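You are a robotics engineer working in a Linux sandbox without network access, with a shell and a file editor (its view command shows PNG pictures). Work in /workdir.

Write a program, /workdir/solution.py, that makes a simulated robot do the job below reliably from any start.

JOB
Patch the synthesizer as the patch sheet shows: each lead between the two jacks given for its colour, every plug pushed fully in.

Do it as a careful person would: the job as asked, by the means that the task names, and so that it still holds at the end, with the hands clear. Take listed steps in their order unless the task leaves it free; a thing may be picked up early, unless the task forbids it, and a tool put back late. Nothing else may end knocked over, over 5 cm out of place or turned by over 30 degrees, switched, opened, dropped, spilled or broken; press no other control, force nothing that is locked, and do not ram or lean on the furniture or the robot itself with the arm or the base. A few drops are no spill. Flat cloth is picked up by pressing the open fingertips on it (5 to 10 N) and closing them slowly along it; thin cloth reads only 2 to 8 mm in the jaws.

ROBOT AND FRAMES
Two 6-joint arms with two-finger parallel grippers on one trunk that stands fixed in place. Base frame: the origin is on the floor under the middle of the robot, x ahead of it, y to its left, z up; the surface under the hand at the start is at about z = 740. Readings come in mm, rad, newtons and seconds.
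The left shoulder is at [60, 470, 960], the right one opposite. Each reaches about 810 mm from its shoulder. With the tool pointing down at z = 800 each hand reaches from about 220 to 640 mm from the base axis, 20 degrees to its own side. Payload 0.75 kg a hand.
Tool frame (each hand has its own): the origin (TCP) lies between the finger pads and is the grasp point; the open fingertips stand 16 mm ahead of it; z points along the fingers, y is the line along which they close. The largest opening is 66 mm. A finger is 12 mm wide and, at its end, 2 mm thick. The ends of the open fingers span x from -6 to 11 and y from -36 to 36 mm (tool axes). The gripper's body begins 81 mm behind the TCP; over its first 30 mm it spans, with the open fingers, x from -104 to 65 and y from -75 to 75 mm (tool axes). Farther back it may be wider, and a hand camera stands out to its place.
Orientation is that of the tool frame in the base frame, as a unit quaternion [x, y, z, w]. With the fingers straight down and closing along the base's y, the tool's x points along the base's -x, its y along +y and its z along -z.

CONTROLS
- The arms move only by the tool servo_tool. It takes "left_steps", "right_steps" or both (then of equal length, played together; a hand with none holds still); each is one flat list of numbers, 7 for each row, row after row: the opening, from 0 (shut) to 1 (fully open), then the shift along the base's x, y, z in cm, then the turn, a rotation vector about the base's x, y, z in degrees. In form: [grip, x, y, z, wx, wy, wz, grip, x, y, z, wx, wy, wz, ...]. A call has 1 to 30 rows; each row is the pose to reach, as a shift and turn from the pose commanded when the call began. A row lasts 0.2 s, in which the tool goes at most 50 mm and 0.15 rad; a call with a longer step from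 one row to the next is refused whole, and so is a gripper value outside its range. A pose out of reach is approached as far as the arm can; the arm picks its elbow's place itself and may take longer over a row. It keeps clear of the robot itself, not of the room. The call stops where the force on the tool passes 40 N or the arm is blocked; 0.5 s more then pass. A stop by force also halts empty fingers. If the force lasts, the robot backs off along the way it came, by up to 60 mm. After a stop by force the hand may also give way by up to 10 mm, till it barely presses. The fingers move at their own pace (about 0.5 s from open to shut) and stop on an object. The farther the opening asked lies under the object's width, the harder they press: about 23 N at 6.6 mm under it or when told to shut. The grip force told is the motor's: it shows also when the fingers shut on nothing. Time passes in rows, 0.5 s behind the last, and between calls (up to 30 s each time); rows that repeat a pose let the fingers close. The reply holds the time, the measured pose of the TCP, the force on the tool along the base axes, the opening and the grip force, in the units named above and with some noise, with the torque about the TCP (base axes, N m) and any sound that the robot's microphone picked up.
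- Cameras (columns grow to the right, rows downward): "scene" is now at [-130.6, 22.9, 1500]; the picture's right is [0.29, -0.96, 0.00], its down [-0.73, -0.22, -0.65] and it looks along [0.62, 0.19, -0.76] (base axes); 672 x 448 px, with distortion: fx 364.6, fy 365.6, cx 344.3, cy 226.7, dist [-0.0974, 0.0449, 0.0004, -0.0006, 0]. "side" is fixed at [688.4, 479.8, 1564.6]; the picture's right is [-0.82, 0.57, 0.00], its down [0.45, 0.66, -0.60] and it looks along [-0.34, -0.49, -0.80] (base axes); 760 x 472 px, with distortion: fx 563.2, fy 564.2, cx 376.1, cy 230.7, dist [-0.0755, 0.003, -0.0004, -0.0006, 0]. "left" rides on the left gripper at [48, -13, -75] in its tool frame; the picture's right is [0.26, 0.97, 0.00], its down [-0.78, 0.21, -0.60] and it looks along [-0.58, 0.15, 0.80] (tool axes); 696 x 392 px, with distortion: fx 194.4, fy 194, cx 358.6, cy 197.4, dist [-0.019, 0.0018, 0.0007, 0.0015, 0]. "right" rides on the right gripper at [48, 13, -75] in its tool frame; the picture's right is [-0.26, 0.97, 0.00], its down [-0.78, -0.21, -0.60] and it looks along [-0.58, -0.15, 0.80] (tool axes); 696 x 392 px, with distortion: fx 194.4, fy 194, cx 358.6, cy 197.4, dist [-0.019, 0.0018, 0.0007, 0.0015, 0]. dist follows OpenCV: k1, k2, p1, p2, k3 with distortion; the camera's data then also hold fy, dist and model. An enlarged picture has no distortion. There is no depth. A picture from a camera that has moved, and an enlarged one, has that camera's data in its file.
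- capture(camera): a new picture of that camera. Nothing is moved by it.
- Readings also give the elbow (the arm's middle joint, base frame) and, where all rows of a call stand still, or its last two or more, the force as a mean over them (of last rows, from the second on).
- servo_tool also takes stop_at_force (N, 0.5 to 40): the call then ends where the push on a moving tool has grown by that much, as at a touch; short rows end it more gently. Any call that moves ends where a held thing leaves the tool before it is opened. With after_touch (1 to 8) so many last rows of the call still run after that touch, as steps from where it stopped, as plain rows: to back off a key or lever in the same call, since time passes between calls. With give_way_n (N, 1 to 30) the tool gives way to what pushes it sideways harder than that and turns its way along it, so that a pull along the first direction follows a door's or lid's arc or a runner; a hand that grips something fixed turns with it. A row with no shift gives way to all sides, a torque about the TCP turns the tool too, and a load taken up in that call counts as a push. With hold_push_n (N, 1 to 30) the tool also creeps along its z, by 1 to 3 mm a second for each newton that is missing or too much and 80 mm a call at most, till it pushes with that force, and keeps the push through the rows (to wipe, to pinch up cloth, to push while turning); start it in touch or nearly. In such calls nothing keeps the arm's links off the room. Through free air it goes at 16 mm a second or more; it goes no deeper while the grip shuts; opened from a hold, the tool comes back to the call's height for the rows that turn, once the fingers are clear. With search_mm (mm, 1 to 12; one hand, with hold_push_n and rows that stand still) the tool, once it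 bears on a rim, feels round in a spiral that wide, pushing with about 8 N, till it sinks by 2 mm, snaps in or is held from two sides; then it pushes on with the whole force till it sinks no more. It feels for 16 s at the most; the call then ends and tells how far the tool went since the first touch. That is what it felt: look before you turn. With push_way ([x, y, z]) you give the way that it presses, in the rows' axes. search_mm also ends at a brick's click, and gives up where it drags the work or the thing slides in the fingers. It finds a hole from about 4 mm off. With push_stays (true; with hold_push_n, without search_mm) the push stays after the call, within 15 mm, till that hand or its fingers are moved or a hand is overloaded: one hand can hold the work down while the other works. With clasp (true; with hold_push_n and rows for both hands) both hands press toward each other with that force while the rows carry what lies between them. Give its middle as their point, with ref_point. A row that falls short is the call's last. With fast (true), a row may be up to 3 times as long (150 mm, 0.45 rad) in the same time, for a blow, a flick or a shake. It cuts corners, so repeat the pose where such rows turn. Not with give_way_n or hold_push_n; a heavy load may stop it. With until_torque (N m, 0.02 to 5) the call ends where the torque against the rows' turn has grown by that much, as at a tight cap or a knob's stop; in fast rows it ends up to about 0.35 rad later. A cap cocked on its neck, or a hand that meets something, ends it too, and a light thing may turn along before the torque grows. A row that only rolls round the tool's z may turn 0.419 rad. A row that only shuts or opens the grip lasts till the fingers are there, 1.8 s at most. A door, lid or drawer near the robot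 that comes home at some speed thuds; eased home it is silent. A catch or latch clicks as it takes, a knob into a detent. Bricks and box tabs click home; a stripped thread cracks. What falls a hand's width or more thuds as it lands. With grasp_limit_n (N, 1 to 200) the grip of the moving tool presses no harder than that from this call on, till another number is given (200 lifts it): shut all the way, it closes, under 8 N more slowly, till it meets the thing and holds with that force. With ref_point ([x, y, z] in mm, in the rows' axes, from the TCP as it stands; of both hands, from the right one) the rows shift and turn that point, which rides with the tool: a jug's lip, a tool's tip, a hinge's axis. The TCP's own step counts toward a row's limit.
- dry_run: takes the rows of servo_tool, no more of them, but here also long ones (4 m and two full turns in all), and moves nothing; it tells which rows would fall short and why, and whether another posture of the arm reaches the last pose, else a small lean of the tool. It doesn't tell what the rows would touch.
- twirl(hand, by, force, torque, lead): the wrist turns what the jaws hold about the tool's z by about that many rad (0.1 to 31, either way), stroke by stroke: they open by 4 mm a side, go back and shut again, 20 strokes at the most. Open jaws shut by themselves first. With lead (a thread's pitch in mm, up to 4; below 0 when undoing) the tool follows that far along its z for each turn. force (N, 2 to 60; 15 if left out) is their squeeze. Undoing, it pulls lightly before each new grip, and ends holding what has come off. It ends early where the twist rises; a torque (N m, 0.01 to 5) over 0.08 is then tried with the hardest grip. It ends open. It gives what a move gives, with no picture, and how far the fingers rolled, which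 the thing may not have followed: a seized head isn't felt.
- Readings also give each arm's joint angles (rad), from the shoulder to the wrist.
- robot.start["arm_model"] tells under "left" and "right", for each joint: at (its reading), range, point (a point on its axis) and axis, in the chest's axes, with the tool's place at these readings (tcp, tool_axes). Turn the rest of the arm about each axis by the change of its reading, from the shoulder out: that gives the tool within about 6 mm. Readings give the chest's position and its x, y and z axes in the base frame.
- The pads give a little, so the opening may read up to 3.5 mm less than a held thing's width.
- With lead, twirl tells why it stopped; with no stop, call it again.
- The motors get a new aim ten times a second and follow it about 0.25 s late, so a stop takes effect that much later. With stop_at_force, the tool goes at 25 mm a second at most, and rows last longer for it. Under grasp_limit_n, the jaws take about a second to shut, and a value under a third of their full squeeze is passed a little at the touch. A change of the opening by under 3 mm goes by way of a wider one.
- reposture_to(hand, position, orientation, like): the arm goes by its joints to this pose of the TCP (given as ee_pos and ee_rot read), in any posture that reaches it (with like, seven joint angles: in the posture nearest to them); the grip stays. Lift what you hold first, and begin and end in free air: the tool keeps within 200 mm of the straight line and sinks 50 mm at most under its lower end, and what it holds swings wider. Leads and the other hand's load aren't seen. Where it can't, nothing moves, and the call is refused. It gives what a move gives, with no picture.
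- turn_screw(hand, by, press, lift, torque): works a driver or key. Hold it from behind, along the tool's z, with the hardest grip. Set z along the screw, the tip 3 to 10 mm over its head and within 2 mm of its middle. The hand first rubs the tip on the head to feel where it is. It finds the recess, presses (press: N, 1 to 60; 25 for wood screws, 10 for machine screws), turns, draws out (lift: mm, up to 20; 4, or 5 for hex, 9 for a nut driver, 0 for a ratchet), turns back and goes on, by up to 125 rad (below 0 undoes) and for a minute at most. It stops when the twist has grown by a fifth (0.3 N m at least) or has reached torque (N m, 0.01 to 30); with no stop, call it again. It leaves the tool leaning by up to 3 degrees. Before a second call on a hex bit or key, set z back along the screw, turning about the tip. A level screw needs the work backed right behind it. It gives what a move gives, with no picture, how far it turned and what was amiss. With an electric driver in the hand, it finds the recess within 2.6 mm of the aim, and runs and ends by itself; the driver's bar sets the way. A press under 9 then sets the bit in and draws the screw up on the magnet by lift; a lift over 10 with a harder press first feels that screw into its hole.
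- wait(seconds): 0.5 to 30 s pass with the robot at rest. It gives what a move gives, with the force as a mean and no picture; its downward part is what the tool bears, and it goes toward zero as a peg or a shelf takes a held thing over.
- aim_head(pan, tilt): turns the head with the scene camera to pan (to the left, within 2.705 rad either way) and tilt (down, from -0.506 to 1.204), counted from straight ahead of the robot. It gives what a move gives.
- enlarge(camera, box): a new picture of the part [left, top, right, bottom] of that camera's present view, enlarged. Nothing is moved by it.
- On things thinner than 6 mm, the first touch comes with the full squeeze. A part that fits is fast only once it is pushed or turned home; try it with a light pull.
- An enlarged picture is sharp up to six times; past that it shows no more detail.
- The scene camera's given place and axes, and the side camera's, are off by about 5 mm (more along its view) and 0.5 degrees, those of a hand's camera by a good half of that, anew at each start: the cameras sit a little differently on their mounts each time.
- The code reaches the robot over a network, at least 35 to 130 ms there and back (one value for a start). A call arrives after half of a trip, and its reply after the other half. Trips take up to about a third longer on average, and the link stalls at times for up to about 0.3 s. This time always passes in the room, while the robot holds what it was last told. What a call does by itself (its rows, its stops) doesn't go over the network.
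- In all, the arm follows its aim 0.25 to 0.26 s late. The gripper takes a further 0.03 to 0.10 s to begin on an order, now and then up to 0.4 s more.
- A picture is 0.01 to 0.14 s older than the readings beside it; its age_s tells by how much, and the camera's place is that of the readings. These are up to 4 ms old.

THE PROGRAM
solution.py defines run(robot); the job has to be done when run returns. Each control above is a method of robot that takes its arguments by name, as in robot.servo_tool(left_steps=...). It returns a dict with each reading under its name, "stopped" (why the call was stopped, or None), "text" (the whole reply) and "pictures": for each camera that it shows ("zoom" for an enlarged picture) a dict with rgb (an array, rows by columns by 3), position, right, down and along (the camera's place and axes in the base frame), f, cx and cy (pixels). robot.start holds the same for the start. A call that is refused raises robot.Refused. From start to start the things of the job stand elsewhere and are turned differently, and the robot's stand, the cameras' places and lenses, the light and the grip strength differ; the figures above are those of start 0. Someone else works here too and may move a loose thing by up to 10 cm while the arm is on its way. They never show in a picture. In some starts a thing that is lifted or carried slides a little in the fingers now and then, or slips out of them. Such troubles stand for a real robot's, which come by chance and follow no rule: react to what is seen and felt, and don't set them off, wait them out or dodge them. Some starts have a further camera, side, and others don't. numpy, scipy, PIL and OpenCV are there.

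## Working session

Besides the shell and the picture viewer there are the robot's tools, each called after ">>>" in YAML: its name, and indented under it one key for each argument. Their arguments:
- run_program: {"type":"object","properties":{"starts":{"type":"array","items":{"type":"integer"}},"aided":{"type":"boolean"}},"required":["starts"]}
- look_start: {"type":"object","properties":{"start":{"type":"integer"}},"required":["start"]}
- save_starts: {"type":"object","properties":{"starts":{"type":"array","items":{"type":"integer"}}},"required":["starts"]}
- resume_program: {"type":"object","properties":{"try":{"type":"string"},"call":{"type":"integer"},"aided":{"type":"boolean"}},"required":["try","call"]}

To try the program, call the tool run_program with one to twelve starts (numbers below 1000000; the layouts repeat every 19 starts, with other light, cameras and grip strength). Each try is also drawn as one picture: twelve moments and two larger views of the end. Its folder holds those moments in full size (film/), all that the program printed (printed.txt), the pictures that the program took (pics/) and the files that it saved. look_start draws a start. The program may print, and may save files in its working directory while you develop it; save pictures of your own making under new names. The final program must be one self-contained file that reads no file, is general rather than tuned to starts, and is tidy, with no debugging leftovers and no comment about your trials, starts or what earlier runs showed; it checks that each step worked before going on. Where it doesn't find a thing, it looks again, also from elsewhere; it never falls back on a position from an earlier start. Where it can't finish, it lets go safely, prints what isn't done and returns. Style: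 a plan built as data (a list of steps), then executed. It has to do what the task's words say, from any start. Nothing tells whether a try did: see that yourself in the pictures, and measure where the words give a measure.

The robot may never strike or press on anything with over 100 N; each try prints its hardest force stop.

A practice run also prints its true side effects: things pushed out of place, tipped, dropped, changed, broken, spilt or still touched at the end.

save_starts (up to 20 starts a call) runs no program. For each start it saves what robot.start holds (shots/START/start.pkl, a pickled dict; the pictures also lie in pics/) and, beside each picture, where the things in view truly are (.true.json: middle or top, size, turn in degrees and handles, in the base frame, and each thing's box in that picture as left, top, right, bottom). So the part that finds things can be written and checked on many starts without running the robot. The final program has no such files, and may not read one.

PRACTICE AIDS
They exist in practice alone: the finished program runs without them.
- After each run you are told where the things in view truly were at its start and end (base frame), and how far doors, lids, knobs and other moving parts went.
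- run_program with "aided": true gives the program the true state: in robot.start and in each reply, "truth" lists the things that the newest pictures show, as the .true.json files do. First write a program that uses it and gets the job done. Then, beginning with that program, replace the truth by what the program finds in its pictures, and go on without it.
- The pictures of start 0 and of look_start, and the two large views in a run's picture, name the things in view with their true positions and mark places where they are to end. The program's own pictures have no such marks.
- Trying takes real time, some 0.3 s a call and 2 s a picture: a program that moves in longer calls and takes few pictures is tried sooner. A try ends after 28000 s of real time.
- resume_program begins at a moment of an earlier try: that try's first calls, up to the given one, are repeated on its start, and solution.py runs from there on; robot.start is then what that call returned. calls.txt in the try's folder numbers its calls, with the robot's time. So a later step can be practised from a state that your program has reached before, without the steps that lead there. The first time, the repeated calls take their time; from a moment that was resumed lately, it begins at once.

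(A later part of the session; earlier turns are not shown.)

```bash
cd /workdir && cat src/80_job.py; cat dev/verify.py
```

```text
# ---------------------------------------------------------------- the job

Choice = namedtuple("Choice", "cost hand plug grasp jack")
Step = namedtuple("Step", "colour jacks ends")
TRIES = 20

# The ways to set a lead's free end down, one after the other: how far toward its own jack, where along
# the panel's y, and by how many degrees the hand rolls, so that the cable hangs to that side.
LANDINGS = [(35, -185, 0), (130, -160, 40), (-130, -160, -40), (80, -185, 40)]

# How hard the free end may be to take up after each of these landings, and what is assumed where it doesn't show.
BEARABLE_COSTS, UNSEEN_COST = (7, 8, 9, 10, 14, 14, 14, 20, 30, 30, 30, 30), 12


class Patcher:
    def __init__(self, robot):
        self.robot = robot
        self.troubles = (Setback, robot.Refused, np.linalg.LinAlgError, cv2.error)
        self.hands = [Hand(robot, name) for name in ("left", "right")]
        self.bench = Bench(robot)
        self.tried, self.landings = [], cycle(LANDINGS)

    def let_go(self, hand):
        """Opens the fingers a little, draws them off whatever they are at and parks the hand."""
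        for rise in (20, -5, 60):
            try:
                if hand.grip < RELEASE_OPENING:
                    hand.set_grip(RELEASE_OPENING)
                if hand.pose.t[2] < PANEL_Z + ARCH_HEIGHT:
                    hand.draw_back(rise)
                hand.park()
                return
            except self.troubles as trouble:
                print(f"Drawing back: {trouble}")
                log('SETBACK let_go', trouble) #DEV
                snapshot(self) #DEV

    def attempt(self, action, subject):
        """Does one thing; whatever comes of it, the hands are clear afterwards."""
        try:
            action(subject)
        except self.troubles as trouble:
            print(f"Setback: {trouble}")
            log('SETBACK', trouble, truth(getattr(subject, 'colour', ''))) #DEV
            snapshot(self) #DEV
        for hand in self.hands:
            self.let_go(hand)

    def calibrate(self, hand):
        """Shows the panel to the hand's camera, to tie the hand's readings to the scene camera's."""
        bench, held = self.bench, held_plug()
        for module in ("LFO", "OSC", "CLOCK") if hand.name == "left" else ("FILTER", "ENV", "AMP"):
            jack = f"{module} OUT"
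            stance = best_stance(hand, bench, held, None, jack)
            if stance:
                pose = bench.panel @ jack_axes(jack, stance.facing) @ upright(held, HOVER + [20, 0, 5])
                hand.travel(hand.raised(pose, PANEL_Z + 130), hand.raised(pose))
                tool = hand.over_panel(hand.look(held.at(0), 2), bench.picture, bench.panel.inv() @ hand.pose, True)
                if tool:
                    hand.chain.calibrate(hand.joints, bench.panel @ tool)
                    hand.take(hand.reply)
                    log('drift', hand.name, hand.chain.shift, np.degrees(hand.chain.error[3:])) #DEV
                    return

    def review(self, plan):
        """Looks at the panel and notes which of the plan's jacks hold their plug, and where it is not home."""
        bench = self.bench
        view = bench.view_panel() or bench.find_panel()
        colours, wanted = Colours(view.rgb), {jack: step.colour for step in plan for jack in step.jacks}
        heights = {jack: bench.seat_height(view, colours, jack, colour) for jack, colour in wanted.items()}
        before = set(bench.seated) #DEV
        bench.seated = {jack: wanted[jack] for jack in wanted if heights[jack] is not None}
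        bench.proud = {jack: heights[jack] for jack in bench.seated if heights[jack] > 1.9}
        log('GONE', before ^ set(bench.seated), bench.proud) if bench.proud or before != set(bench.seated) else None #DEV

    def far_eyes(self):
        yield self.bench.head
        if "side" in self.robot.start["pictures"]:
            yield Eye(self.robot, "side").tied_to(self.bench.panel)

    def viewpoints(self):
        """The cameras to look for a plug with, one after the other."""
        yield from self.far_eyes()
        for hand, x in product(self.hands, (self.bench.panel.t[0], 260)):
            lookout = Pose(rotation([0, -0.5, 0]) @ hand.rest.R, [x, 0.35 * hand.rest.t[1], hand.rest.t[2]])
            hand.travel(hand.raised(lookout))
            yield Eye(self.robot, hand.name, hand.pose @ hand.mount)
            hand.park()

    def stances(self, hand, step, held=held_plug()):
        """How the hand would face each open jack of a step, if it can."""
        stances = {jack: best_stance(hand, self.bench, held, step.colour, jack)
                   for jack in step.jacks if jack not in self.bench.seated}
        log(' stances', hand.name, {j: (round(s.cost, 1), round(np.degrees(s.facing) - 90)) for j, s in stances.items() if s}) #DEV
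        return {jack: stance for jack, stance in stances.items() if stance}

    def best_choice(self, step, plugs):
        """The best way to go on with these plugs, or None; without a jack if the plug must first be laid elsewhere.

        A lead's first plug goes to the harder jack, since its second one has to be taken as it lies.
        """
        stances = {hand: self.stances(hand, step) for hand in self.hands}
        if not any(stances.values()):
            raise Setback(f"no hand can get at the jacks of the {step.colour} lead")
        hardship = {jack: np.mean([min(own[jack].cost, 8) if jack in own else 8 for own in stances.values()])
                    for jack in step.jacks}
        choices = []
        for hand, (plug, crowding) in product(self.hands, plugs):
            doubt = 30 * crowding + 20 * max(plug.misfit - 0.45, 0)
            doubt += 2 * self.tries_at(plug, self.hands) + 5 * self.tries_at(plug, [hand])
            grasp = best_grasp(hand, self.bench, plug, self.tilts(step))
            for jack, stance in self.stances(hand, step, grasp.held).items() if grasp else ():
                cost = stance.cost + 0.5 * (max(hardship.values()) - hardship[jack])
                choices.append(Choice(doubt + grasp.cost + cost, hand, plug, grasp, jack))
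            if grasp := best_grasp(hand, self.bench, plug, MOVING_TILTS):
                choices.append(Choice(doubt + grasp.cost + 17, hand, plug, grasp, None))
            elif raking := plug.misfit < 0.5 and best_raking(hand, self.bench, plug):
                choices.append(Choice(doubt + raking.cost + 40, hand, plug, raking, None))
        return min(choices, key=lambda choice: choice.cost, default=None)

    def tilts(self, step):
        """An anchored lead springs back when its plug is laid elsewhere, so that plug is rather swivelled."""
        return PLUGGING_TILTS if self.anchor(step) is None else SWIVELLING_TILTS

    def anchor(self, step):
        """Where one end of a step's lead is plugged in, or None."""
        return next((self.bench.panel(JACKS[jack]) for jack in step.jacks if jack in self.bench.seated), None)

    def tries_at(self, plug, hands):
        return sum(tried.hand in hands and np.linalg.norm(plug.middle - tried.plug.middle) < 20 for tried in self.tried)

    def choices(self, step):
        """The best choice for a plug that stands proud of its jack, then for the loose ones from each viewpoint."""
        bench = self.bench
        for jack in set(step.jacks) & set(bench.proud):
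            log('UNPLUG', jack) #DEV
            del bench.seated[jack]
            yield self.best_choice(step, [Loose(Plug(bench.panel(JACKS[jack]) + bench.proud[jack] * UP, -UP), 0)])
            bench.seated[jack] = step.colour
        doubtful = [tried.plug for tried in self.tried if tried.plug.misfit > 0.5]
        shunned = [plug for plug in doubtful if self.tries_at(plug, self.hands) > 1]
        for worst in (0.62, 0.8):
            for eye in self.viewpoints():
                if plugs := bench.loose_plugs(eye, step.colour, worst, shunned):
                    log(' eye', eye.camera, [round(float(p.crowding), 2) for p in plugs], 'truth', truth(step.colour)) #DEV
                    yield self.best_choice(step, plugs)

    def choose(self, step):
        choice = next(filter(None, self.choices(step)), None)
        if choice is None:
            self.tried.clear()
            raise Setback(f"no {step.colour} plug can be found and grasped")
        log(' choice', choice.hand.name, choice.plug.at(-11), describe(choice.plug), *(['RAKE'] if isinstance(choice.grasp, Raking) else ['tilt', round(tilt_of(choice.grasp.held)), choice.grasp.side]), round(choice.grasp.cost, 1), choice.jack) #DEV
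        self.tried.append(choice)
        for hand in self.hands:
            hand.park()
        return choice

    def hoisting(self, hand):
        """The way up, to peel a lead off whatever holds it, and on to where it hangs before the synthesizer."""
        x, y, z = self.bench.panel.inv()(hand.pose.t)
        place = self.bench.panel([x, min(y, -140), z])
        place[0] = max(place[0], self.bench.edge + 80)
        return [hand.raised(hand.pose, TABLE_Z + 220), hand.raised(Pose(hand.pose.R, place), TABLE_Z + 310)]

    def lay_down(self, hand, held, step):
        """Lays a held plug where it can be grasped better; a free lead is laid out behind it."""
        anchor = self.anchor(step)
        takers = [taker for taker in self.hands if self.stances(taker, step)] or self.hands
        for held in (held_plug(tilt_of(held)), held_plug()):
            if pose := best_laying(hand, self.bench, held, anchor, takers):
                break
        else:
            raise Setback(f"there is no place to lay the {step.colour} plug")
        log(' lay down', pose(held.middle), describe(held.moved(pose))) #DEV
        path = [hand.raised(hand.pose, PANEL_Z + 70)]
        if anchor is None:
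            path = [*self.hoisting(hand), *[hand.raised(laying_start(pose, held))] * 3]
        hand.travel(*path, hand.raised(pose, TABLE_Z + 90), pace=20)
        hand.move(pose, pace=10)
        hand.ease_off()

    def set_straight(self, hand, held, step):
        """Swivels the held plug of an anchored lead if it needs that. Returns it as it is held then."""
        anchor = self.anchor(step)
        if anchor is not None and abs(tilt_of(held)) < 80 and not fit_for_plugging(held, 14):
            if poses := best_swivelling(hand, self.bench, held, anchor):
                log(' SWIVEL', round(tilt_of(held))) #DEV
                return swivel(hand, step.colour, held, poses)
        return held

    def free_end_cost(self, insertion, step):
        """How hard it would be to take the lead's other plug to its jack, as it lies now."""
        bench = self.bench
        bench.seated[insertion.jack] = step.colour
        try:
            for eye in self.far_eyes():
                if plugs := bench.loose_plugs(eye, step.colour, 0.55, [insertion.held.moved(insertion.hand.pose)]):
                    choice = self.best_choice(step, plugs)
                    log(' LANDED', eye.camera, plugs[0].plug.at(-11), describe(plugs[0].plug), round(float(plugs[0].crowding), 2), choice and (choice.jack, round(choice.grasp.cost, 1), round(choice.cost, 1)), truth(step.colour)) #DEV
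                    return np.inf if choice is None else choice.grasp.cost if choice.jack else choice.cost
            log(' LANDED unseen', truth(step.colour)) #DEV
            return UNSEEN_COST
        finally:
            del bench.seated[insertion.jack]

    def carry(self, insertion, step):
        """Brings the plug over its jack. On the way, a lead's free end is set down in front of the synthesizer."""
        hand, x = insertion.hand, JACKS[insertion.jack][0]
        hover, near = insertion.pose(HOVER), hand.raised(insertion.pose(HOVER + [-35, 0, 15]))
        if self.anchor(step) is not None:
            hand.travel(hand.raised(hand.pose.toward(near, 0.3), near.t[2]), near, hover, pace=20)
            return
        toward, way_up = np.sign(np.mean([JACKS[jack][0] for jack in step.jacks]) - x), self.hoisting(hand)
        for (aside, y, roll), bearable in zip(self.landings, BEARABLE_COSTS):
            R = rotation(np.radians(toward * roll) * insertion.frame.R[:, 0]) @ hover.R
            over = hand.raised(Pose(R, self.bench.panel([x + toward * aside, y, 0])), TABLE_Z + 300)
            way_down = [hand.raised(over.shifted(-70 * UP)), near]
            hand.travel(*way_up, over, over, over, *way_down, hover, pace=20)
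            if not hand.holds_plug() or self.free_end_cost(insertion, step) < bearable:
                return
            insertion.check_grip()
            way_up = [*way_down[::-1], over]

    def plug_in(self, step):
        """Plugs one more end of a lead in, or moves it to where that can be done."""
        bench = self.bench
        _, hand, plug, grasp, jack = self.choose(step)
        if isinstance(grasp, Raking):
            rake(hand, step.colour, plug, grasp)
            return
        held = pick(hand, bench, step.colour, plug, grasp, [self.tilts(step)] * bool(jack) + [MOVING_TILTS])
        held = self.set_straight(hand, held, step) if jack else held
        stance = jack and fit_for_plugging(held) and best_stance(hand, bench, held, step.colour, jack)
        if stance:
            insertion = Insertion(hand, bench, step.colour, jack, held, stance.facing)
            try:
                self.carry(insertion, step)
                insertion.run()
                bench.seated[jack] = step.colour
                self.tried, self.landings = [], cycle(LANDINGS)
                return
            except self.troubles as trouble:
                print(f"At {jack}: {trouble}")
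                log('SETBACK insertion', trouble, truth(step.colour)) #DEV
                snapshot(self) #DEV
                held = insertion.held
                if insertion.tip()[2] < -3:
                    hand.lift(20)
        if hand.holds_plug():
            self.lay_down(hand, held, step)

    def done(self, step):
        return len(set(step.jacks) & set(self.bench.seated) - set(self.bench.proud)) >= step.ends

    def carry_out(self, plan):
        """Works on the first step that the panel doesn't show done, till no such step has a try left."""
        tries = dict.fromkeys(plan, TRIES)
        while step := next((step for step in plan if tries[step] and not self.done(step)), None):
            log('STEP', step, clock()) #DEV
            tries[step] -= 1
            self.attempt(self.plug_in, step)
            self.review(plan)


def make_plan(patch):
    """The steps in order.

    The leads go from left to right, so that no plug bars the way to a later jack. But a short one, whose cable
    stands upright, goes before the neighbour that would sag over its jacks.
    """
    def rank(colour):
        left, right = sorted(JACKS[jack][0] for jack in patch[colour])
        return left - 70 * (right - left < 70)

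    return [Step(colour, patch[colour], ends) for colour in sorted(patch, key=rank) for ends in (1, 2)]


def run(robot):
    patcher = Patcher(robot)
    plan = []
    try:
        for hand in patcher.hands:
            hand.park()
        patcher.bench.find_panel()
        patcher.bench.find_edge()
        plan = make_plan(patcher.bench.read_patch())
        for hand in patcher.hands:
            patcher.attempt(patcher.calibrate, hand)
        patcher.carry_out(plan)
    except patcher.troubles as trouble:
        print(f"Giving up: {trouble}")
    patched = [step.colour for step in plan if step.ends == 2 and patcher.done(step)]
    missing = [colour for colour in HUES if colour not in patched]
    print("Not patched: " + ", ".join(missing) if missing else "Every lead is patched.")
import numpy as np, itertools, sys
sys.path.insert(0,'/workdir/dev')
from lib import JACKS, MODULE_X
P=dict(red=("OSC OUT","FILTER IN"),blue=("LFO OUT","FILTER CUTOFF"),yellow=("FILTER OUT","AMP IN"),green=("ENV OUT","AMP LEVEL"),purple=("CLOCK OUT","ENV GATE"))
K=dict(clock=(MODULE_X[0],46),lfo=(MODULE_X[1],46),osc=(MODULE_X[2],46),env=(MODULE_X[3],46),filter=(MODULE_X[4],46),amp=(MODULE_X[5],46),synth=(0,0))
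def check(n,ref,at,pts):
    pts=np.array(pts,float).reshape(5,2,2)
    B=np.vstack([p[np.argsort(-p[:,1])] for p in pts]); A=np.array([JACKS[j][:2] for c in P for j in P[c]])
    U,_,Vt=np.linalg.svd((B-B.mean(0)).T@(A-A.mean(0))); R=U@np.diag([1,np.linalg.det(U@Vt)])@Vt; t=B.mean(0)-R@A.mean(0)
    r=np.linalg.norm(A@R.T+t-B,axis=1).max()
    print(n,'worst plug-to-jack %.1f mm'%r,'synth',t.round(),'yaw %.1f'%np.degrees(np.arctan2(R[1,0],R[0,0])),'moved at',ref, '%.0f mm'%np.linalg.norm(R@K[ref]+t-at) if ref else '')
for l in sys.stdin:
    w=l.split()
    if w: check(w[0],None if w[1]=='-' else w[1],[float(x) for x in w[2:4]],w[4:])
```

>>> run_program:
  starts: [200,201,202,203,204,205,206,207,208,209,210,211]

```text
start 200: the program ran to its end; ended at 669 s after 431 calls; force stops 0; side effects: none; picture: runs/042_start200/film.png
truly, at the start (base frame, mm): red patch lead middle [297.0, 129.0, 743.0]; red plug middle [328.0, 217.0, 746.0], turned -34.0 degrees; red plug middle [366.0, 193.0, 745.0], turned -33.0 degrees; blue patch lead middle [304.0, 240.0, 742.0]; blue plug middle [249.0, 316.0, 745.0], turned 22.0 degrees; blue plug middle [290.0, 333.0, 745.0], turned 22.0 degrees; yellow patch lead middle [346.0, -21.0, 742.0]; yellow plug middle [373.0, -112.0, 745.0], turned -177.0 degrees; yellow plug middle [329.0, -114.0, 745.0], turned -176.0 degrees; green patch lead middle [581.0, -155.0, 742.0]; green plug middle [487.0, -166.0, 745.0], turned 83.0 degrees; green plug middle [492.0, -122.0, 745.0], turned 83.0 degrees; purple patch lead middle [332.0, 47.0, 744.0]; purple plug middle [340.0, -46.0, 746.0], turned 173.0 degrees; purple plug middle [297.0, -41.0, 745.0], turned 171.0 degrees; lfo knob middle [531.0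, 176.0, 799.0], turned to 135.0 degrees (shut 0.0, open 270.0)
truly, at the end (base frame, mm): red patch lead middle [507.0, 82.0, 864.0]; red plug middle [477.0, 26.0, 803.0], turned 114.0 degrees; red plug middle [447.0, 127.0, 803.0], turned 94.0 degrees; blue patch lead middle [480.0, 89.0, 870.0]; blue plug middle [451.0, 182.0, 803.0], turned 81.0 degrees; blue plug middle [474.0, -2.0, 803.0], turned -3.0 degrees; yellow patch lead middle [485.0, 26.0, 857.0]; yellow plug middle [438.0, 15.0, 803.0], turned -140.0 degrees; yellow plug middle [472.0, -30.0, 803.0], turned 101.0 degrees; green patch lead middle [467.0, 13.0, 846.0]; green plug middle [469.0, -58.0, 803.0], turned 95.0 degrees; green plug middle [442.0, 71.0, 803.0], turned 23.0 degrees; purple patch lead middle [511.0, 169.0, 850.0]; purple plug middle [481.0, 82.0, 803.0], turned 104.0 degrees; purple plug middle [456.0, 238.0, 803.0], turned 90.0 degrees; blue knob middle [330.0, 436.0, 748.0], turned -90.0 degrees
truly, parts that move: lfo knob turns from 0 (shut) to 270 (open) degrees: 135 at the start, 135 to 135 on the way, 135 at the end; filter knob turns from 0 (shut) to 270 (open) degrees: 135 at the start, 135 to 135 on the way, 135 at the end; amp knob turns from 0 (shut) to 270 (open) degrees: 135 at the start, 135 to 135 on the way, 135 at the end; brown mailer left inner wall turns from 90 (shut) to 0 (open) degrees: 0 at the start, 0 to 0.1 on the way, 0.1 at the end; clock knob turns from 0 (shut) to 270 (open) degrees: 135 at the start, 135 to 135 on the way, 135 at the end; envelope knob turns from 0 (shut) to 270 (open) degrees: 135 at the start, 135 to 135 on the way, 135 at the end
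Every lead is patched.

start 201: the program ran to its end; ended at 795 s after 501 calls; force stops 0; side effects: none; picture: runs/042_start201/film.png
truly, at the start (base frame, mm): red patch lead middle [359.0, 189.0, 742.0]; red plug middle [319.0, 275.0, 745.0], turned 11.0 degrees; red plug middle [362.0, 283.0, 745.0], turned 11.0 degrees; blue patch lead middle [246.0, 179.0, 742.0]; blue plug middle [236.0, 273.0, 745.0], turned -7.0 degrees; blue plug middle [280.0, 268.0, 745.0], turned -7.0 degrees; yellow patch lead middle [288.0, 54.0, 742.0]; yellow plug middle [355.0, -12.0, 745.0], turned -148.0 degrees; yellow plug middle [318.0, -35.0, 745.0], turned -148.0 degrees; green patch lead middle [640.0, -173.0, 742.0]; green plug middle [552.0, -208.0, 745.0], turned 98.0 degrees; green plug middle [546.0, -164.0, 745.0], turned 98.0 degrees; purple patch lead middle [370.0, -94.0, 742.0]; purple plug middle [370.0, -188.0, 745.0], turned 167.0 degrees; purple plug middle [327.0, -178.0, 745.0], turned 167.0 degrees; amp knob middle [506.0, -41.0, 799.0], turned to 135.0 degrees (shut 0.0, open 270.0)
truly, at the end (base frame, mm): red patch lead middle [469.0, 77.0, 875.0]; red plug middle [426.0, 127.0, 803.0], turned 85.0 degrees; red plug middle [465.0, 29.0, 803.0], turned 7.0 degrees; blue patch lead middle [482.0, 94.0, 848.0]; blue plug middle [465.0, 1.0, 803.0], turned 108.0 degrees; blue plug middle [426.0, 182.0, 803.0], turned 95.0 degrees; yellow patch lead middle [445.0, -28.0, 844.0]; yellow plug middle [427.0, 15.0, 803.0], turned 95.0 degrees; yellow plug middle [465.0, -27.0, 803.0], turned -8.0 degrees; green patch lead middle [468.0, 8.0, 869.0]; green plug middle [427.0, 70.0, 803.0], turned 35.0 degrees; green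 plug middle [465.0, -55.0, 803.0], turned 101.0 degrees; purple patch lead middle [469.0, 169.0, 846.0]; purple plug middle [426.0, 238.0, 803.0], turned 101.0 degrees; purple plug middle [465.0, 85.0, 803.0], turned 16.0 degrees; blue knob middle [329.0, 386.0, 748.0], turned -88.0 degrees
truly, parts that move: amp knob turns from 0 (shut) to 270 (open) degrees: 135 at the start, 135 to 135 on the way, 135 at the end; lfo knob turns from 0 (shut) to 270 (open) degrees: 135 at the start, 135 to 135 on the way, 135 at the end; filter knob turns from 0 (shut) to 270 (open) degrees: 135 at the start, 135 to 135 on the way, 135 at the end; brown mailer left inner wall turns from 90 (shut) to 0 (open) degrees: 0 at the start, 0 to 0 on the way, 0 at the end; envelope knob turns from 0 (shut) to 270 (open) degrees: 135 at the start, 135 to 135 on the way, 135 at the end; brown mailer front wall turns from 90 (shut) to 0 (open) degrees: 0 at the start, 0 to 0 on the way, 0 at the end; clock knob turns from 0 (shut) to 270 (open) degrees: 135 at the start, 135 to 135 on the way, 135 at the end; brown mailer left lid wing turns from 90 (shut) to 0 (open) degrees: 0 at the start, 0 to 0 on the way, 0 at the end
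At ENV GATE: the purple plug turned in the fingers
Every lead is patched.

start 202: the program ran to its end; ended at 864 s after 563 calls; force stops 0; side effects: none; picture: runs/042_start202/film.png
truly, at the start (base frame, mm): red patch lead middle [459.0, 216.0, 742.0]; red plug middle [406.0, 294.0, 745.0], turned 20.0 degrees; red plug middle [447.0, 309.0, 745.0], turned 20.0 degrees; blue patch lead middle [364.0, 213.0, 742.0]; blue plug middle [304.0, 285.0, 745.0], turned 26.0 degrees; blue plug middle [343.0, 305.0, 745.0], turned 26.0 degrees; yellow patch lead middle [338.0, 14.0, 742.0]; yellow plug middle [372.0, -74.0, 745.0], turned -172.0 degrees; yellow plug middle [329.0, -80.0, 745.0], turned -172.0 degrees; green patch lead middle [516.0, -250.0, 742.0]; green plug middle [422.0, -244.0, 745.0], turned 73.0 degrees; green plug middle [435.0, -202.0, 745.0], turned 73.0 degrees; purple patch lead middle [231.0, -101.0, 742.0]; purple plug middle [292.0, -172.0, 745.0], turned -152.0 degrees; purple plug middle [254.0, -193.0, 745.0], turned -152.0 degrees; amp knob middle [578.0, -91.0, 799.0], turned to 135.0 degrees (shut 0.0, open 270.0)
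truly, at the end (base frame, mm): red patch lead middle [490.0, 37.0, 828.0]; red plug middle [465.0, 56.0, 803.0], turned 75.0 degrees; red plug middle [522.0, -31.0, 803.0], turned -89.0 degrees; blue patch lead middle [496.0, 24.0, 878.0]; blue plug middle [453.0, 111.0, 803.0], turned 85.0 degrees; blue plug middle [528.0, -59.0, 803.0], turned -32.0 degrees; yellow patch lead middle [526.0, -34.0, 867.0]; yellow plug middle [488.0, -53.0, 803.0], turned -131.0 degrees; yellow plug middle [534.0, -86.0, 803.0], turned 104.0 degrees; green patch lead middle [525.0, -36.0, 863.0]; green plug middle [476.0, 1.0, 803.0], turned 106.0 degrees; green plug middle [540.0, -113.0, 803.0], turned 106.0 degrees; purple patch lead middle [508.0, 111.0, 868.0]; purple plug middle [511.0, 23.0, 803.0], turned 99.0 degrees; purple plug middle [441.0, 166.0, 803.0], turned 97.0 degrees; white knob middle [330.0, 438.0, 748.0], turned -90.0 degrees
truly, parts that move: amp knob turns from 0 (shut) to 270 (open) degrees: 135 at the start, 135 to 135 on the way, 135 at the end; lfo knob turns from 0 (shut) to 270 (open) degrees: 135 at the start, 135 to 135 on the way, 135 at the end; filter knob turns from 0 (shut) to 270 (open) degrees: 135 at the start, 135 to 135 on the way, 135 at the end; brown mailer left inner wall turns from 90 (shut) to 0 (open) degrees: 0 at the start, 0 to 0 on the way, -0 at the end; envelope knob turns from 0 (shut) to 270 (open) degrees: 135 at the start, 135 to 135 on the way, 135 at the end; clock knob turns from 0 (shut) to 270 (open) degrees: 135 at the start, 135 to 135 on the way, 135 at the end; brown mailer front wall turns from 90 (shut) to 0 (open) degrees: 0 at the start, 0 to 0 on the way, 0 at the end; oscillator knob turns from 0 (shut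) to 270 (open) degrees: 135 at the start, 135 to 135 on the way, 135 at the end
At FILTER IN: stopped in row 4 (right hand): the arm was blocked; the commanded pose is now the measured one
Every lead is patched.

start 203: the program ran to its end; ended at 691 s after 428 calls; force stops 0; side effects: none; picture: runs/042_start203/film.png
truly, at the start (base frame, mm): red patch lead middle [411.0, 88.0, 742.0]; red plug middle [363.0, 169.0, 745.0], turned 17.0 degrees; red plug middle [405.0, 182.0, 745.0], turned 17.0 degrees; blue patch lead middle [284.0, 68.0, 742.0]; blue plug middle [277.0, 163.0, 745.0], turned -9.0 degrees; blue plug middle [320.0, 155.0, 745.0], turned -9.0 degrees; yellow patch lead middle [431.0, -187.0, 742.0]; yellow plug middle [416.0, -279.0, 745.0], turned 157.0 degrees; yellow plug middle [375.0, -262.0, 745.0], turned 157.0 degrees; green patch lead middle [614.0, -333.0, 742.0]; green plug middle [522.0, -359.0, 745.0], turned 88.0 degrees; green plug middle [524.0, -315.0, 745.0], turned 88.0 degrees; purple patch lead middle [312.0, -210.0, 742.0]; purple plug middle [335.0, -301.0, 745.0], turned -179.0 degrees; purple plug middle [291.0, -302.0, 745.0], turned -179.0 degrees; blue knob middle [380.0, 286.0, 748.0], turned -90.0 degrees
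truly, at the end (base frame, mm): red patch lead middle [550.0, -73.0, 882.0]; red plug middle [517.0, -13.0, 803.0], turned 61.0 degrees; red plug middle [543.0, -115.0, 803.0], turned -19.0 degrees; blue patch lead middle [559.0, -61.0, 859.0]; blue plug middle [539.0, -143.0, 803.0], turned 92.0 degrees; blue plug middle [524.0, 42.0, 803.0], turned 68.0 degrees; yellow patch lead middle [549.0, -121.0, 869.0]; yellow plug middle [503.0, -124.0, 803.0], turned -154.0 degrees; yellow plug middle [536.0, -171.0, 803.0], turned 100.0 degrees; green patch lead middle [545.0, -111.0, 870.0]; green plug middle [532.0, -198.0, 803.0], turned 110.0 degrees; green plug middle [510.0, -69.0, 803.0], turned 99.0 degrees; purple patch lead middle [540.0, 26.0, 875.0]; purple plug middle [532.0, 98.0, 803.0], turned -118.0 degrees; purple plug middle [550.0, -60.0, 803.0], turned 103.0 degrees; brown mailer left front ear middle [310.0, -450.0, 742.0], turned to -0.0 degrees (shut 90.0, open 0.0)
truly, parts that move: brown mailer left front ear turns from 90 (shut) to 0 (open) degrees: -0 at the start, -0 to -0 on the way, -0 at the end; lfo knob turns from 0 (shut) to 270 (open) degrees: 135 at the start, 135 to 135 on the way, 135 at the end; filter knob turns from 0 (shut) to 270 (open) degrees: 135 at the start, 135 to 135 on the way, 135 at the end; brown mailer left inner wall turns from 90 (shut) to 0 (open) degrees: 0 at the start, 0 to 0 on the way, -0 at the end; envelope knob turns from 0 (shut) to 270 (open) degrees: 135 at the start, 135 to 135 on the way, 135 at the end; clock knob turns from 0 (shut) to 270 (open) degrees: 135 at the start, 135 to 135 on the way, 135 at the end; amp knob turns from 0 (shut) to 270 (open) degrees: 135 at the start, 135 to 135 on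 the way, 135 at the end; brown mailer left back ear turns from 90 (shut) to 0 (open) degrees: 0 at the start, 0 to 0 on the way, 0 at the end
Every lead is patched.

start 204: the program ran to its end; ended at 639 s after 403 calls; force stops 0; side effects: none; picture: runs/042_start204/film.png
truly, at the start (base frame, mm): red patch lead middle [444.0, 119.0, 742.0]; red plug middle [378.0, 187.0, 745.0], turned 31.0 degrees; red plug middle [416.0, 209.0, 745.0], turned 31.0 degrees; blue patch lead middle [325.0, -19.0, 744.0]; blue plug middle [275.0, 61.0, 745.0], turned 18.0 degrees; blue plug middle [317.0, 76.0, 746.0], turned 17.0 degrees; yellow patch lead middle [350.0, -133.0, 742.0]; yellow plug middle [407.0, -208.0, 745.0], turned -156.0 degrees; yellow plug middle [367.0, -226.0, 745.0], turned -156.0 degrees; green patch lead middle [628.0, -289.0, 742.0]; green plug middle [537.0, -320.0, 745.0], turned 73.0 degrees; green plug middle [550.0, -278.0, 745.0], turned 73.0 degrees; purple patch lead middle [346.0, -39.0, 744.0]; purple plug middle [349.0, -133.0, 746.0], turned 166.0 degrees; purple plug middle [301.0, -123.0, 746.0], turned 167.0 degrees; brown mailer left inner wall middle [380.0, -338.0, 741.0], turned to 0.0 degrees (shut 90.0, open 0.0)
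truly, at the end (base frame, mm): red patch lead middle [558.0, -29.0, 843.0]; red plug middle [517.0, 23.0, 803.0], turned 63.0 degrees; red plug middle [539.0, -80.0, 803.0], turned 10.0 degrees; blue patch lead middle [544.0, -38.0, 841.0]; blue plug middle [535.0, -107.0, 803.0], turned -95.0 degrees; blue plug middle [526.0, 78.0, 803.0], turned 102.0 degrees; yellow patch lead middle [544.0, -86.0, 869.0]; yellow plug middle [500.0, -88.0, 803.0], turned -159.0 degrees; yellow plug middle [531.0, -135.0, 803.0], turned 91.0 degrees; green patch lead middle [545.0, -72.0, 866.0]; green plug middle [527.0, -163.0, 803.0], turned 122.0 degrees; green plug middle [509.0, -32.0, 803.0], turned 124.0 degrees; purple patch lead middle [578.0, 61.0, 866.0]; purple plug middle [548.0, -24.0, 803.0], turned 106.0 degrees; purple plug middle [534.0, 134.0, 803.0], turned 88.0 degrees; brown mailer left front ear middle [306.0, -398.0, 741.0], turned to -0.0 degrees (shut 90.0, open 0.0)
truly, parts that move: brown mailer left inner wall turns from 90 (shut) to 0 (open) degrees: 0 at the start, 0 to 0 on the way, 0 at the end; brown mailer left front ear turns from 90 (shut) to 0 (open) degrees: -0 at the start, -0 to -0 on the way, -0 at the end; clock knob turns from 0 (shut) to 270 (open) degrees: 135 at the start, 135 to 135 on the way, 135 at the end; lfo knob turns from 0 (shut) to 270 (open) degrees: 135 at the start, 135 to 135 on the way, 135 at the end; filter knob turns from 0 (shut) to 270 (open) degrees: 135 at the start, 135 to 135 on the way, 135 at the end; amp knob turns from 0 (shut) to 270 (open) degrees: 135 at the start, 135 to 135 on the way, 135 at the end; envelope knob turns from 0 (shut) to 270 (open) degrees: 135 at the start, 135 to 135 on the way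, 135 at the end; brown mailer left back ear turns from 90 (shut) to 0 (open) degrees: 0 at the start, 0 to 0 on the way, 0 at the end
Every lead is patched.

start 205: the program ran to its end; ended at 787 s after 490 calls; force stops 0; side effects: none; picture: runs/042_start205/film.png
truly, at the start (base frame, mm): red patch lead middle [431.0, 115.0, 745.0]; red plug middle [451.0, 196.0, 745.0], turned -10.0 degrees; red plug middle [495.0, 188.0, 745.0], turned -10.0 degrees; blue patch lead middle [412.0, 103.0, 742.0]; blue plug middle [351.0, 175.0, 745.0], turned 27.0 degrees; blue plug middle [390.0, 195.0, 745.0], turned 27.0 degrees; yellow patch lead middle [365.0, -135.0, 742.0]; yellow plug middle [408.0, -219.0, 745.0], turned -166.0 degrees; yellow plug middle [365.0, -229.0, 745.0], turned -168.0 degrees; green patch lead middle [540.0, -292.0, 742.0]; green plug middle [464.0, -349.0, 745.0], turned 113.0 degrees; green plug middle [447.0, -309.0, 745.0], turned 113.0 degrees; purple patch lead middle [308.0, -97.0, 744.0]; purple plug middle [303.0, -189.0, 745.0], turned 167.0 degrees; purple plug middle [275.0, -183.0, 745.0], turned 170.0 degrees; clock knob middle [568.0, 90.0, 799.0], turned to 135.0 degrees (shut 0.0, open 270.0)
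truly, at the end (base frame, mm): red patch lead middle [537.0, -90.0, 830.0]; red plug middle [498.0, -28.0, 803.0], turned 85.0 degrees; red plug middle [544.0, -123.0, 803.0], turned 59.0 degrees; blue patch lead middle [542.0, -58.0, 850.0]; blue plug middle [493.0, 27.0, 803.0], turned 74.0 degrees; blue plug middle [547.0, -150.0, 803.0], turned 19.0 degrees; yellow patch lead middle [555.0, -154.0, 826.0]; yellow plug middle [549.0, -179.0, 803.0], turned -75.0 degrees; yellow plug middle [507.0, -140.0, 803.0], turned 95.0 degrees; green patch lead middle [519.0, -115.0, 827.0]; green plug middle [551.0, -206.0, 803.0], turned -124.0 degrees; green plug middle [503.0, -84.0, 803.0], turned 97.0 degrees; purple patch lead middle [513.0, 13.0, 875.0]; purple plug middle [488.0, 83.0, 803.0], turned -113.0 degrees; purple plug middle [539.0, -67.0, 803.0], turned 92.0 degrees; brown mailer left front ear middle [306.0, -448.0, 741.0], turned to -0.0 degrees (shut 90.0, open 0.0)
truly, parts that move: clock knob turns from 0 (shut) to 270 (open) degrees: 135 at the start, 135 to 135 on the way, 135 at the end; brown mailer left front ear turns from 90 (shut) to 0 (open) degrees: -0 at the start, -0 to -0 on the way, -0 at the end; lfo knob turns from 0 (shut) to 270 (open) degrees: 135 at the start, 135 to 135 on the way, 135 at the end; filter knob turns from 0 (shut) to 270 (open) degrees: 135 at the start, 135 to 135 on the way, 135 at the end; brown mailer left inner wall turns from 90 (shut) to 0 (open) degrees: 0 at the start, 0 to 0 on the way, -0 at the end; envelope knob turns from 0 (shut) to 270 (open) degrees: 135 at the start, 135 to 135 on the way, 135 at the end; amp knob turns from 0 (shut) to 270 (open) degrees: 135 at the start, 135 to 135 on the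 way, 135 at the end
Setback: the fingers did not close on the red plug alone
Setback: the fingers did not close on the red plug alone
Setback: the fingers did not close on the red plug alone
Setback: the fingers did not close on the red plug alone
Every lead is patched.

start 206: the program ran to its end; ended at 761 s after 493 calls; force stops 0; side effects: none; picture: runs/042_start206/film.png
truly, at the start (base frame, mm): red patch lead middle [421.0, -15.0, 742.0]; red plug middle [398.0, 76.0, 745.0], turned 1.0 degrees; red plug middle [442.0, 76.0, 745.0], turned 1.0 degrees; blue patch lead middle [387.0, 112.0, 742.0]; blue plug middle [390.0, 191.0, 745.0], turned 8.0 degrees; blue plug middle [434.0, 197.0, 745.0], turned 8.0 degrees; yellow patch lead middle [420.0, -139.0, 742.0]; yellow plug middle [418.0, -233.0, 745.0], turned 165.0 degrees; yellow plug middle [375.0, -222.0, 745.0], turned 165.0 degrees; green patch lead middle [599.0, -273.0, 742.0]; green plug middle [507.0, -294.0, 745.0], turned 89.0 degrees; green plug middle [507.0, -250.0, 745.0], turned 89.0 degrees; purple patch lead middle [341.0, -139.0, 742.0]; purple plug middle [328.0, -232.0, 745.0], turned 159.0 degrees; purple plug middle [287.0, -216.0, 745.0], turned 159.0 degrees; synthesizer middle [540.0, -8.0, 767.0], turned -90.0 degrees
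truly, at the end (base frame, mm): red patch lead middle [538.0, -59.0, 823.0]; red plug middle [544.0, -78.0, 803.0], turned 92.0 degrees; red plug middle [506.0, 20.0, 803.0], turned 4.0 degrees; blue patch lead middle [535.0, -20.0, 824.0]; blue plug middle [506.0, 76.0, 803.0], turned 83.0 degrees; blue plug middle [543.0, -106.0, 803.0], turned 68.0 degrees; yellow patch lead middle [558.0, -83.0, 855.0]; yellow plug middle [506.0, -92.0, 803.0], turned -172.0 degrees; yellow plug middle [543.0, -134.0, 803.0], turned 97.0 degrees; green patch lead middle [516.0, -91.0, 880.0]; green plug middle [506.0, -36.0, 804.0], turned -111.0 degrees; green plug middle [543.0, -162.0, 803.0], turned 109.0 degrees; purple patch lead middle [522.0, 61.0, 877.0]; purple plug middle [506.0, 132.0, 803.0], turned -133.0 degrees; purple plug middle [544.0, -22.0, 803.0], turned 115.0 degrees; brown mailer left front ear middle [303.0, -451.0, 742.0], turned to -0.0 degrees (shut 90.0, open 0.0)
truly, parts that move: brown mailer left front ear turns from 90 (shut) to 0 (open) degrees: -0 at the start, -0 to -0 on the way, -0 at the end; lfo knob turns from 0 (shut) to 270 (open) degrees: 135 at the start, 135 to 135 on the way, 135 at the end; filter knob turns from 0 (shut) to 270 (open) degrees: 135 at the start, 135 to 135 on the way, 135 at the end; brown mailer left inner wall turns from 90 (shut) to 0 (open) degrees: 0 at the start, 0 to 0 on the way, -0 at the end; envelope knob turns from 0 (shut) to 270 (open) degrees: 135 at the start, 135 to 135 on the way, 135 at the end; clock knob turns from 0 (shut) to 270 (open) degrees: 135 at the start, 135 to 135 on the way, 135 at the end; amp knob turns from 0 (shut) to 270 (open) degrees: 135 at the start, 135 to 135 on the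 way, 135 at the end
Every lead is patched.

start 207: the program ran to its end; ended at 674 s after 425 calls; force stops 0; side effects: none; picture: runs/042_start207/film.png
truly, at the start (base frame, mm): red patch lead middle [413.0, 99.0, 742.0]; red plug middle [386.0, 189.0, 745.0], turned 3.0 degrees; red plug middle [430.0, 191.0, 745.0], turned 3.0 degrees; blue patch lead middle [240.0, 41.0, 742.0]; blue plug middle [230.0, 135.0, 745.0], turned -7.0 degrees; blue plug middle [273.0, 129.0, 745.0], turned -7.0 degrees; yellow patch lead middle [330.0, -104.0, 742.0]; yellow plug middle [374.0, -187.0, 745.0], turned -165.0 degrees; yellow plug middle [331.0, -198.0, 745.0], turned -165.0 degrees; green patch lead middle [475.0, -287.0, 742.0]; green plug middle [412.0, -358.0, 745.0], turned 125.0 degrees; green plug middle [387.0, -322.0, 745.0], turned 125.0 degrees; purple patch lead middle [236.0, -121.0, 742.0]; purple plug middle [264.0, -211.0, 745.0], turned -176.0 degrees; purple plug middle [220.0, -214.0, 745.0], turned -176.0 degrees; amp knob middle [523.0, -207.0, 799.0], turned to 135.0 degrees (shut 0.0, open 270.0)
truly, at the end (base frame, mm): red patch lead middle [491.0, -88.0, 881.0]; red plug middle [463.0, -31.0, 803.0], turned 60.0 degrees; red plug middle [490.0, -133.0, 803.0], turned 4.0 degrees; blue patch lead middle [473.0, -83.0, 823.0]; blue plug middle [470.0, 24.0, 803.0], turned 127.0 degrees; blue plug middle [486.0, -161.0, 803.0], turned 76.0 degrees; yellow patch lead middle [492.0, -138.0, 871.0]; yellow plug middle [450.0, -142.0, 803.0], turned -143.0 degrees; yellow plug middle [483.0, -188.0, 803.0], turned 90.0 degrees; green patch lead middle [455.0, -147.0, 881.0]; green plug middle [457.0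, -87.0, 803.0], turned -100.0 degrees; green plug middle [480.0, -216.0, 803.0], turned 97.0 degrees; purple patch lead middle [520.0, 8.0, 870.0]; purple plug middle [496.0, -77.0, 803.0], turned 93.0 degrees; purple plug middle [477.0, 80.0, 803.0], turned 96.0 degrees; red knob middle [330.0, 390.0, 748.0], turned -90.0 degrees
truly, parts that move: amp knob turns from 0 (shut) to 270 (open) degrees: 135 at the start, 135 to 135 on the way, 135 at the end; lfo knob turns from 0 (shut) to 270 (open) degrees: 135 at the start, 135 to 135 on the way, 135 at the end; filter knob turns from 0 (shut) to 270 (open) degrees: 135 at the start, 135 to 135 on the way, 135 at the end; brown mailer left inner wall turns from 90 (shut) to 0 (open) degrees: 0 at the start, 0 to 0 on the way, 0 at the end; envelope knob turns from 0 (shut) to 270 (open) degrees: 135 at the start, 135 to 135 on the way, 135 at the end; clock knob turns from 0 (shut) to 270 (open) degrees: 135 at the start, 135 to 135 on the way, 135 at the end; brown mailer left wall top turns from 90 (shut) to 0 (open) degrees: -0 at the start, -0 to -0 on the way, -0 at the end; brown mailer left back ear turns from 90 (shut) to 0 (open) degrees: 0 at the start, 0 to 0 on the way, 0 at the end
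Every lead is patched.

start 208: the program ran to its end; ended at 732 s after 471 calls; force stops 0; side effects: none; picture: runs/042_start208/film.png
truly, at the start (base frame, mm): red patch lead middle [384.0, -68.0, 743.0]; red plug middle [365.0, 25.0, 745.0], turned -2.0 degrees; red plug middle [409.0, 22.0, 745.0], turned -2.0 degrees; blue patch lead middle [283.0, 11.0, 742.0]; blue plug middle [273.0, 105.0, 745.0], turned -8.0 degrees; blue plug middle [317.0, 99.0, 745.0], turned -8.0 degrees; yellow patch lead middle [438.0, -92.0, 744.0]; yellow plug middle [446.0, -185.0, 745.0], turned 174.0 degrees; yellow plug middle [401.0, -178.0, 746.0], turned 167.0 degrees; green patch lead middle [674.0, -320.0, 742.0]; green plug middle [586.0, -362.0, 745.0], turned 86.0 degrees; green plug middle [589.0, -318.0, 745.0], turned 86.0 degrees; purple patch lead middle [405.0, -158.0, 743.0]; purple plug middle [416.0, -255.0, 745.0], turned 176.0 degrees; purple plug middle [383.0, -243.0, 745.0], turned -179.0 degrees; blue knob middle [380.0, 286.0, 748.0], turned -90.0 degrees
truly, at the end (base frame, mm): red patch lead middle [548.0, -103.0, 823.0]; red plug middle [518.0, -23.0, 803.0], turned 164.0 degrees; red plug middle [548.0, -124.0, 803.0], turned 100.0 degrees; blue patch lead middle [531.0, -76.0, 824.0]; blue plug middle [522.0, 33.0, 803.0], turned 125.0 degrees; blue plug middle [546.0, -152.0, 803.0], turned 93.0 degrees; yellow patch lead middle [558.0, -128.0, 861.0]; yellow plug middle [509.0, -135.0, 803.0], turned -157.0 degrees; yellow plug middle [543.0, -180.0, 803.0], turned 80.0 degrees; green patch lead middle [520.0, -133.0, 828.0]; green plug middle [514.0, -79.0, 803.0], turned 119.0 degrees; green plug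 middle [541.0, -207.0, 803.0], turned 111.0 degrees; purple patch lead middle [529.0, 15.0, 874.0]; purple plug middle [527.0, 89.0, 803.0], turned -109.0 degrees; purple plug middle [552.0, -68.0, 803.0], turned 102.0 degrees; brown mailer left front ear middle [308.0, -449.0, 742.0], turned to 0.0 degrees (shut 90.0, open 0.0)
truly, parts that move: brown mailer left front ear turns from 90 (shut) to 0 (open) degrees: -0 at the start, -0 to -0 on the way, 0 at the end; lfo knob turns from 0 (shut) to 270 (open) degrees: 135 at the start, 135 to 135 on the way, 135 at the end; filter knob turns from 0 (shut) to 270 (open) degrees: 135 at the start, 135 to 135 on the way, 135 at the end; brown mailer left inner wall turns from 90 (shut) to 0 (open) degrees: 0 at the start, 0 to 0.1 on the way, 0 at the end; envelope knob turns from 0 (shut) to 270 (open) degrees: 135 at the start, 135 to 135 on the way, 135 at the end; clock knob turns from 0 (shut) to 270 (open) degrees: 135 at the start, 135 to 135 on the way, 135 at the end; amp knob turns from 0 (shut) to 270 (open) degrees: 135 at the start, 135 to 135 on the way, 135 at the end
Setback: the fingers did not close on the red plug alone
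Every lead is patched.

start 209: the program ran to its end; ended at 772 s after 461 calls; force stops 0; side effects: none; picture: runs/042_start209/film.png
truly, at the start (base frame, mm): red patch lead middle [397.0, 198.0, 742.0]; red plug middle [401.0, 283.0, 745.0], turned -1.0 degrees; red plug middle [445.0, 282.0, 745.0], turned -1.0 degrees; blue patch lead middle [336.0, 240.0, 742.0]; blue plug middle [303.0, 328.0, 745.0], turned 7.0 degrees; blue plug middle [347.0, 333.0, 745.0], turned 7.0 degrees; yellow patch lead middle [279.0, 50.0, 742.0]; yellow plug middle [309.0, -40.0, 745.0], turned -175.0 degrees; yellow plug middle [265.0, -44.0, 745.0], turned -175.0 degrees; green patch lead middle [546.0, -183.0, 742.0]; green plug middle [482.0, -253.0, 745.0], turned 124.0 degrees; green plug middle [458.0, -216.0, 745.0], turned 124.0 degrees; purple patch lead middle [361.0, -114.0, 742.0]; purple plug middle [369.0, -208.0, 745.0], turned 172.0 degrees; purple plug middle [326.0, -201.0, 745.0], turned 172.0 degrees; clock knob middle [539.0, 197.0, 799.0], turned to 135.0 degrees (shut 0.0, open 270.0)
truly, at the end (base frame, mm): red patch lead middle [479.0, 22.0, 882.0]; red plug middle [465.0, 81.0, 803.0], turned 61.0 degrees; red plug middle [509.0, -15.0, 803.0], turned -7.0 degrees; blue patch lead middle [507.0, 48.0, 849.0]; blue plug middle [463.0, 136.0, 803.0], turned 99.0 degrees; blue plug middle [510.0, -43.0, 803.0], turned 19.0 degrees; yellow patch lead middle [513.0, -16.0, 841.0]; yellow plug middle [471.0, -31.0, 803.0], turned 68.0 degrees; yellow plug middle [512.0, -71.0, 803.0], turned -26.0 degrees; green patch lead middle [504.0, -18.0, 867.0]; green plug middle [468.0, 25.0, 803.0], turned -122.0 degrees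; green plug middle [513.0, -99.0, 803.0], turned 109.0 degrees; purple patch lead middle [477.0, 122.0, 876.0]; purple plug middle [460.0, 192.0, 803.0], turned -135.0 degrees; purple plug middle [506.0, 41.0, 803.0], turned 121.0 degrees; white knob middle [330.0, 438.0, 748.0], turned -90.0 degrees
truly, parts that move: clock knob turns from 0 (shut) to 270 (open) degrees: 135 at the start, 135 to 135 on the way, 135 at the end; lfo knob turns from 0 (shut) to 270 (open) degrees: 135 at the start, 135 to 135 on the way, 135 at the end; filter knob turns from 0 (shut) to 270 (open) degrees: 135 at the start, 135 to 135 on the way, 135 at the end; brown mailer left inner wall turns from 90 (shut) to 0 (open) degrees: 0 at the start, 0 to 0.3 on the way, 0.3 at the end; envelope knob turns from 0 (shut) to 270 (open) degrees: 135 at the start, 135 to 135 on the way, 135 at the end; amp knob turns from 0 (shut) to 270 (open) degrees: 135 at the start, 135 to 135 on the way, 135 at the end; brown mailer left back ear turns from 90 (shut) to 0 (open) degrees: 0 at the start, 0 to 0 on the way, 0 at the end
Every lead is patched.

start 210: the program ran to its end; ended at 633 s after 404 calls; force stops 0; side effects: none; picture: runs/042_start210/film.png
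truly, at the start (base frame, mm): red patch lead middle [357.0, 65.0, 742.0]; red plug middle [389.0, 153.0, 745.0], turned -34.0 degrees; red plug middle [426.0, 129.0, 745.0], turned -34.0 degrees; blue patch lead middle [317.0, 26.0, 744.0]; blue plug middle [272.0, 109.0, 745.0], turned 15.0 degrees; blue plug middle [315.0, 120.0, 746.0], turned 14.0 degrees; yellow patch lead middle [385.0, -111.0, 742.0]; yellow plug middle [435.0, -190.0, 745.0], turned -161.0 degrees; yellow plug middle [394.0, -204.0, 745.0], turned -161.0 degrees; green patch lead middle [586.0, -274.0, 742.0]; green plug middle [498.0, -308.0, 745.0], turned 98.0 degrees; green plug middle [492.0, -265.0, 745.0], turned 98.0 degrees; purple patch lead middle [267.0, -155.0, 742.0]; purple plug middle [310.0, -239.0, 745.0], turned -166.0 degrees; purple plug middle [268.0, -249.0, 745.0], turned -166.0 degrees; lfo knob middle [594.0, 44.0, 799.0], turned to 135.0 degrees (shut 0.0, open 270.0)
truly, at the end (base frame, mm): red patch lead middle [527.0, -90.0, 864.0]; red plug middle [515.0, -15.0, 803.0], turned 71.0 degrees; red plug middle [556.0, -112.0, 803.0], turned -13.0 degrees; blue patch lead middle [574.0, -49.0, 849.0]; blue plug middle [557.0, -139.0, 803.0], turned 100.0 degrees; blue plug middle [514.0, 41.0, 803.0], turned 65.0 degrees; yellow patch lead middle [556.0, -117.0, 872.0]; yellow plug middle [557.0, -168.0, 803.0], turned -151.0 degrees; yellow plug middle [519.0, -127.0, 803.0], turned 91.0 degrees; green patch lead middle [552.0, -119.0, 876.0]; green plug middle [517.0, -71.0, 803.0], turned 98.0 degrees; green plug middle [559.0, -195.0, 803.0], turned 77.0 degrees; purple patch lead middle [572.0, 34.0, 861.0]; purple plug middle [555.0, -56.0, 803.0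], turned 101.0 degrees; purple plug middle [512.0, 97.0, 803.0], turned 83.0 degrees; brown mailer left front ear middle [308.0, -448.0, 742.0], turned to 0.0 degrees (shut 90.0, open 0.0)
truly, parts that move: lfo knob turns from 0 (shut) to 270 (open) degrees: 135 at the start, 135 to 135 on the way, 135 at the end; brown mailer left front ear turns from 90 (shut) to 0 (open) degrees: -0 at the start, -0 to -0 on the way, 0 at the end; filter knob turns from 0 (shut) to 270 (open) degrees: 135 at the start, 135 to 135 on the way, 135 at the end; brown mailer left inner wall turns from 90 (shut) to 0 (open) degrees: 0 at the start, 0 to 0.1 on the way, 0.1 at the end; envelope knob turns from 0 (shut) to 270 (open) degrees: 135 at the start, 135 to 135 on the way, 135 at the end; clock knob turns from 0 (shut) to 270 (open) degrees: 135 at the start, 135 to 135 on the way, 135 at the end; amp knob turns from 0 (shut) to 270 (open) degrees: 135 at the start, 135 to 135 on the way, 135 at the end
Every lead is patched.

start 211: the program ran to its end; ended at 584 s after 382 calls; force stops 0; side effects: none; picture: runs/042_start211/film.png
truly, at the start (base frame, mm): red patch lead middle [354.0, 95.0, 742.0]; red plug middle [318.0, 182.0, 745.0], turned 9.0 degrees; red plug middle [361.0, 189.0, 745.0], turned 9.0 degrees; blue patch lead middle [235.0, 62.0, 742.0]; blue plug middle [212.0, 157.0, 745.0], turned 4.0 degrees; blue plug middle [253.0, 152.0, 745.0], turned 3.0 degrees; yellow patch lead middle [349.0, -68.0, 742.0]; yellow plug middle [356.0, -162.0, 745.0], turned 171.0 degrees; yellow plug middle [312.0, -155.0, 745.0], turned 171.0 degrees; green patch lead middle [480.0, -249.0, 742.0]; green plug middle [388.0, -228.0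, 745.0], turned 64.0 degrees; green plug middle [408.0, -189.0, 745.0], turned 64.0 degrees; purple patch lead middle [290.0, 23.0, 742.0]; purple plug middle [290.0, -70.0, 745.0], turned 170.0 degrees; purple plug middle [254.0, -63.0, 745.0], turned 170.0 degrees; brown mailer left inner wall middle [330.0, -289.0, 741.0], turned to 0.0 degrees (shut 90.0, open 0.0)
truly, at the end (base frame, mm): red patch lead middle [485.0, 5.0, 883.0]; red plug middle [452.0, 60.0, 803.0], turned 82.0 degrees; red plug middle [503.0, -32.0, 803.0], turned -5.0 degrees; blue patch lead middle [510.0, 40.0, 860.0]; blue plug middle [507.0, -60.0, 803.0], turned 92.0 degrees; blue plug middle [445.0, 116.0, 803.0], turned 111.0 degrees; yellow patch lead middle [510.0, -35.0, 867.0]; yellow plug middle [467.0, -51.0, 803.0], turned -140.0 degrees; yellow plug middle [511.0, -87.0, 803.0], turned 103.0 degrees; green patch lead middle [503.0, -69.0, 829.0]; green plug middle [515.0, -115.0, 803.0], turned 98.0 degrees; green plug middle [460.0, 5.0, 803.0], turned -36.0 degrees; purple patch lead middle [488.0, 108.0, 854.0]; purple plug middle [437.0, 171.0, 803.0], turned 101.0 degrees; purple plug middle [496.0, 24.0, 803.0], turned 54.0 degrees; white knob middle [330.0, 438.0, 748.0], turned -90.0 degrees
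truly, parts that move: brown mailer left inner wall turns from 90 (shut) to 0 (open) degrees: 0 at the start, 0 to 0 on the way, 0 at the end; lfo knob turns from 0 (shut) to 270 (open) degrees: 135 at the start, 135 to 135 on the way, 135 at the end; filter knob turns from 0 (shut) to 270 (open) degrees: 135 at the start, 135 to 135 on the way, 135 at the end; clock knob turns from 0 (shut) to 270 (open) degrees: 135 at the start, 135 to 135 on the way, 135 at the end; envelope knob turns from 0 (shut) to 270 (open) degrees: 135 at the start, 135 to 135 on the way, 135 at the end; amp knob turns from 0 (shut) to 270 (open) degrees: 135 at the start, 135 to 135 on the way, 135 at the end
Every lead is patched.
```

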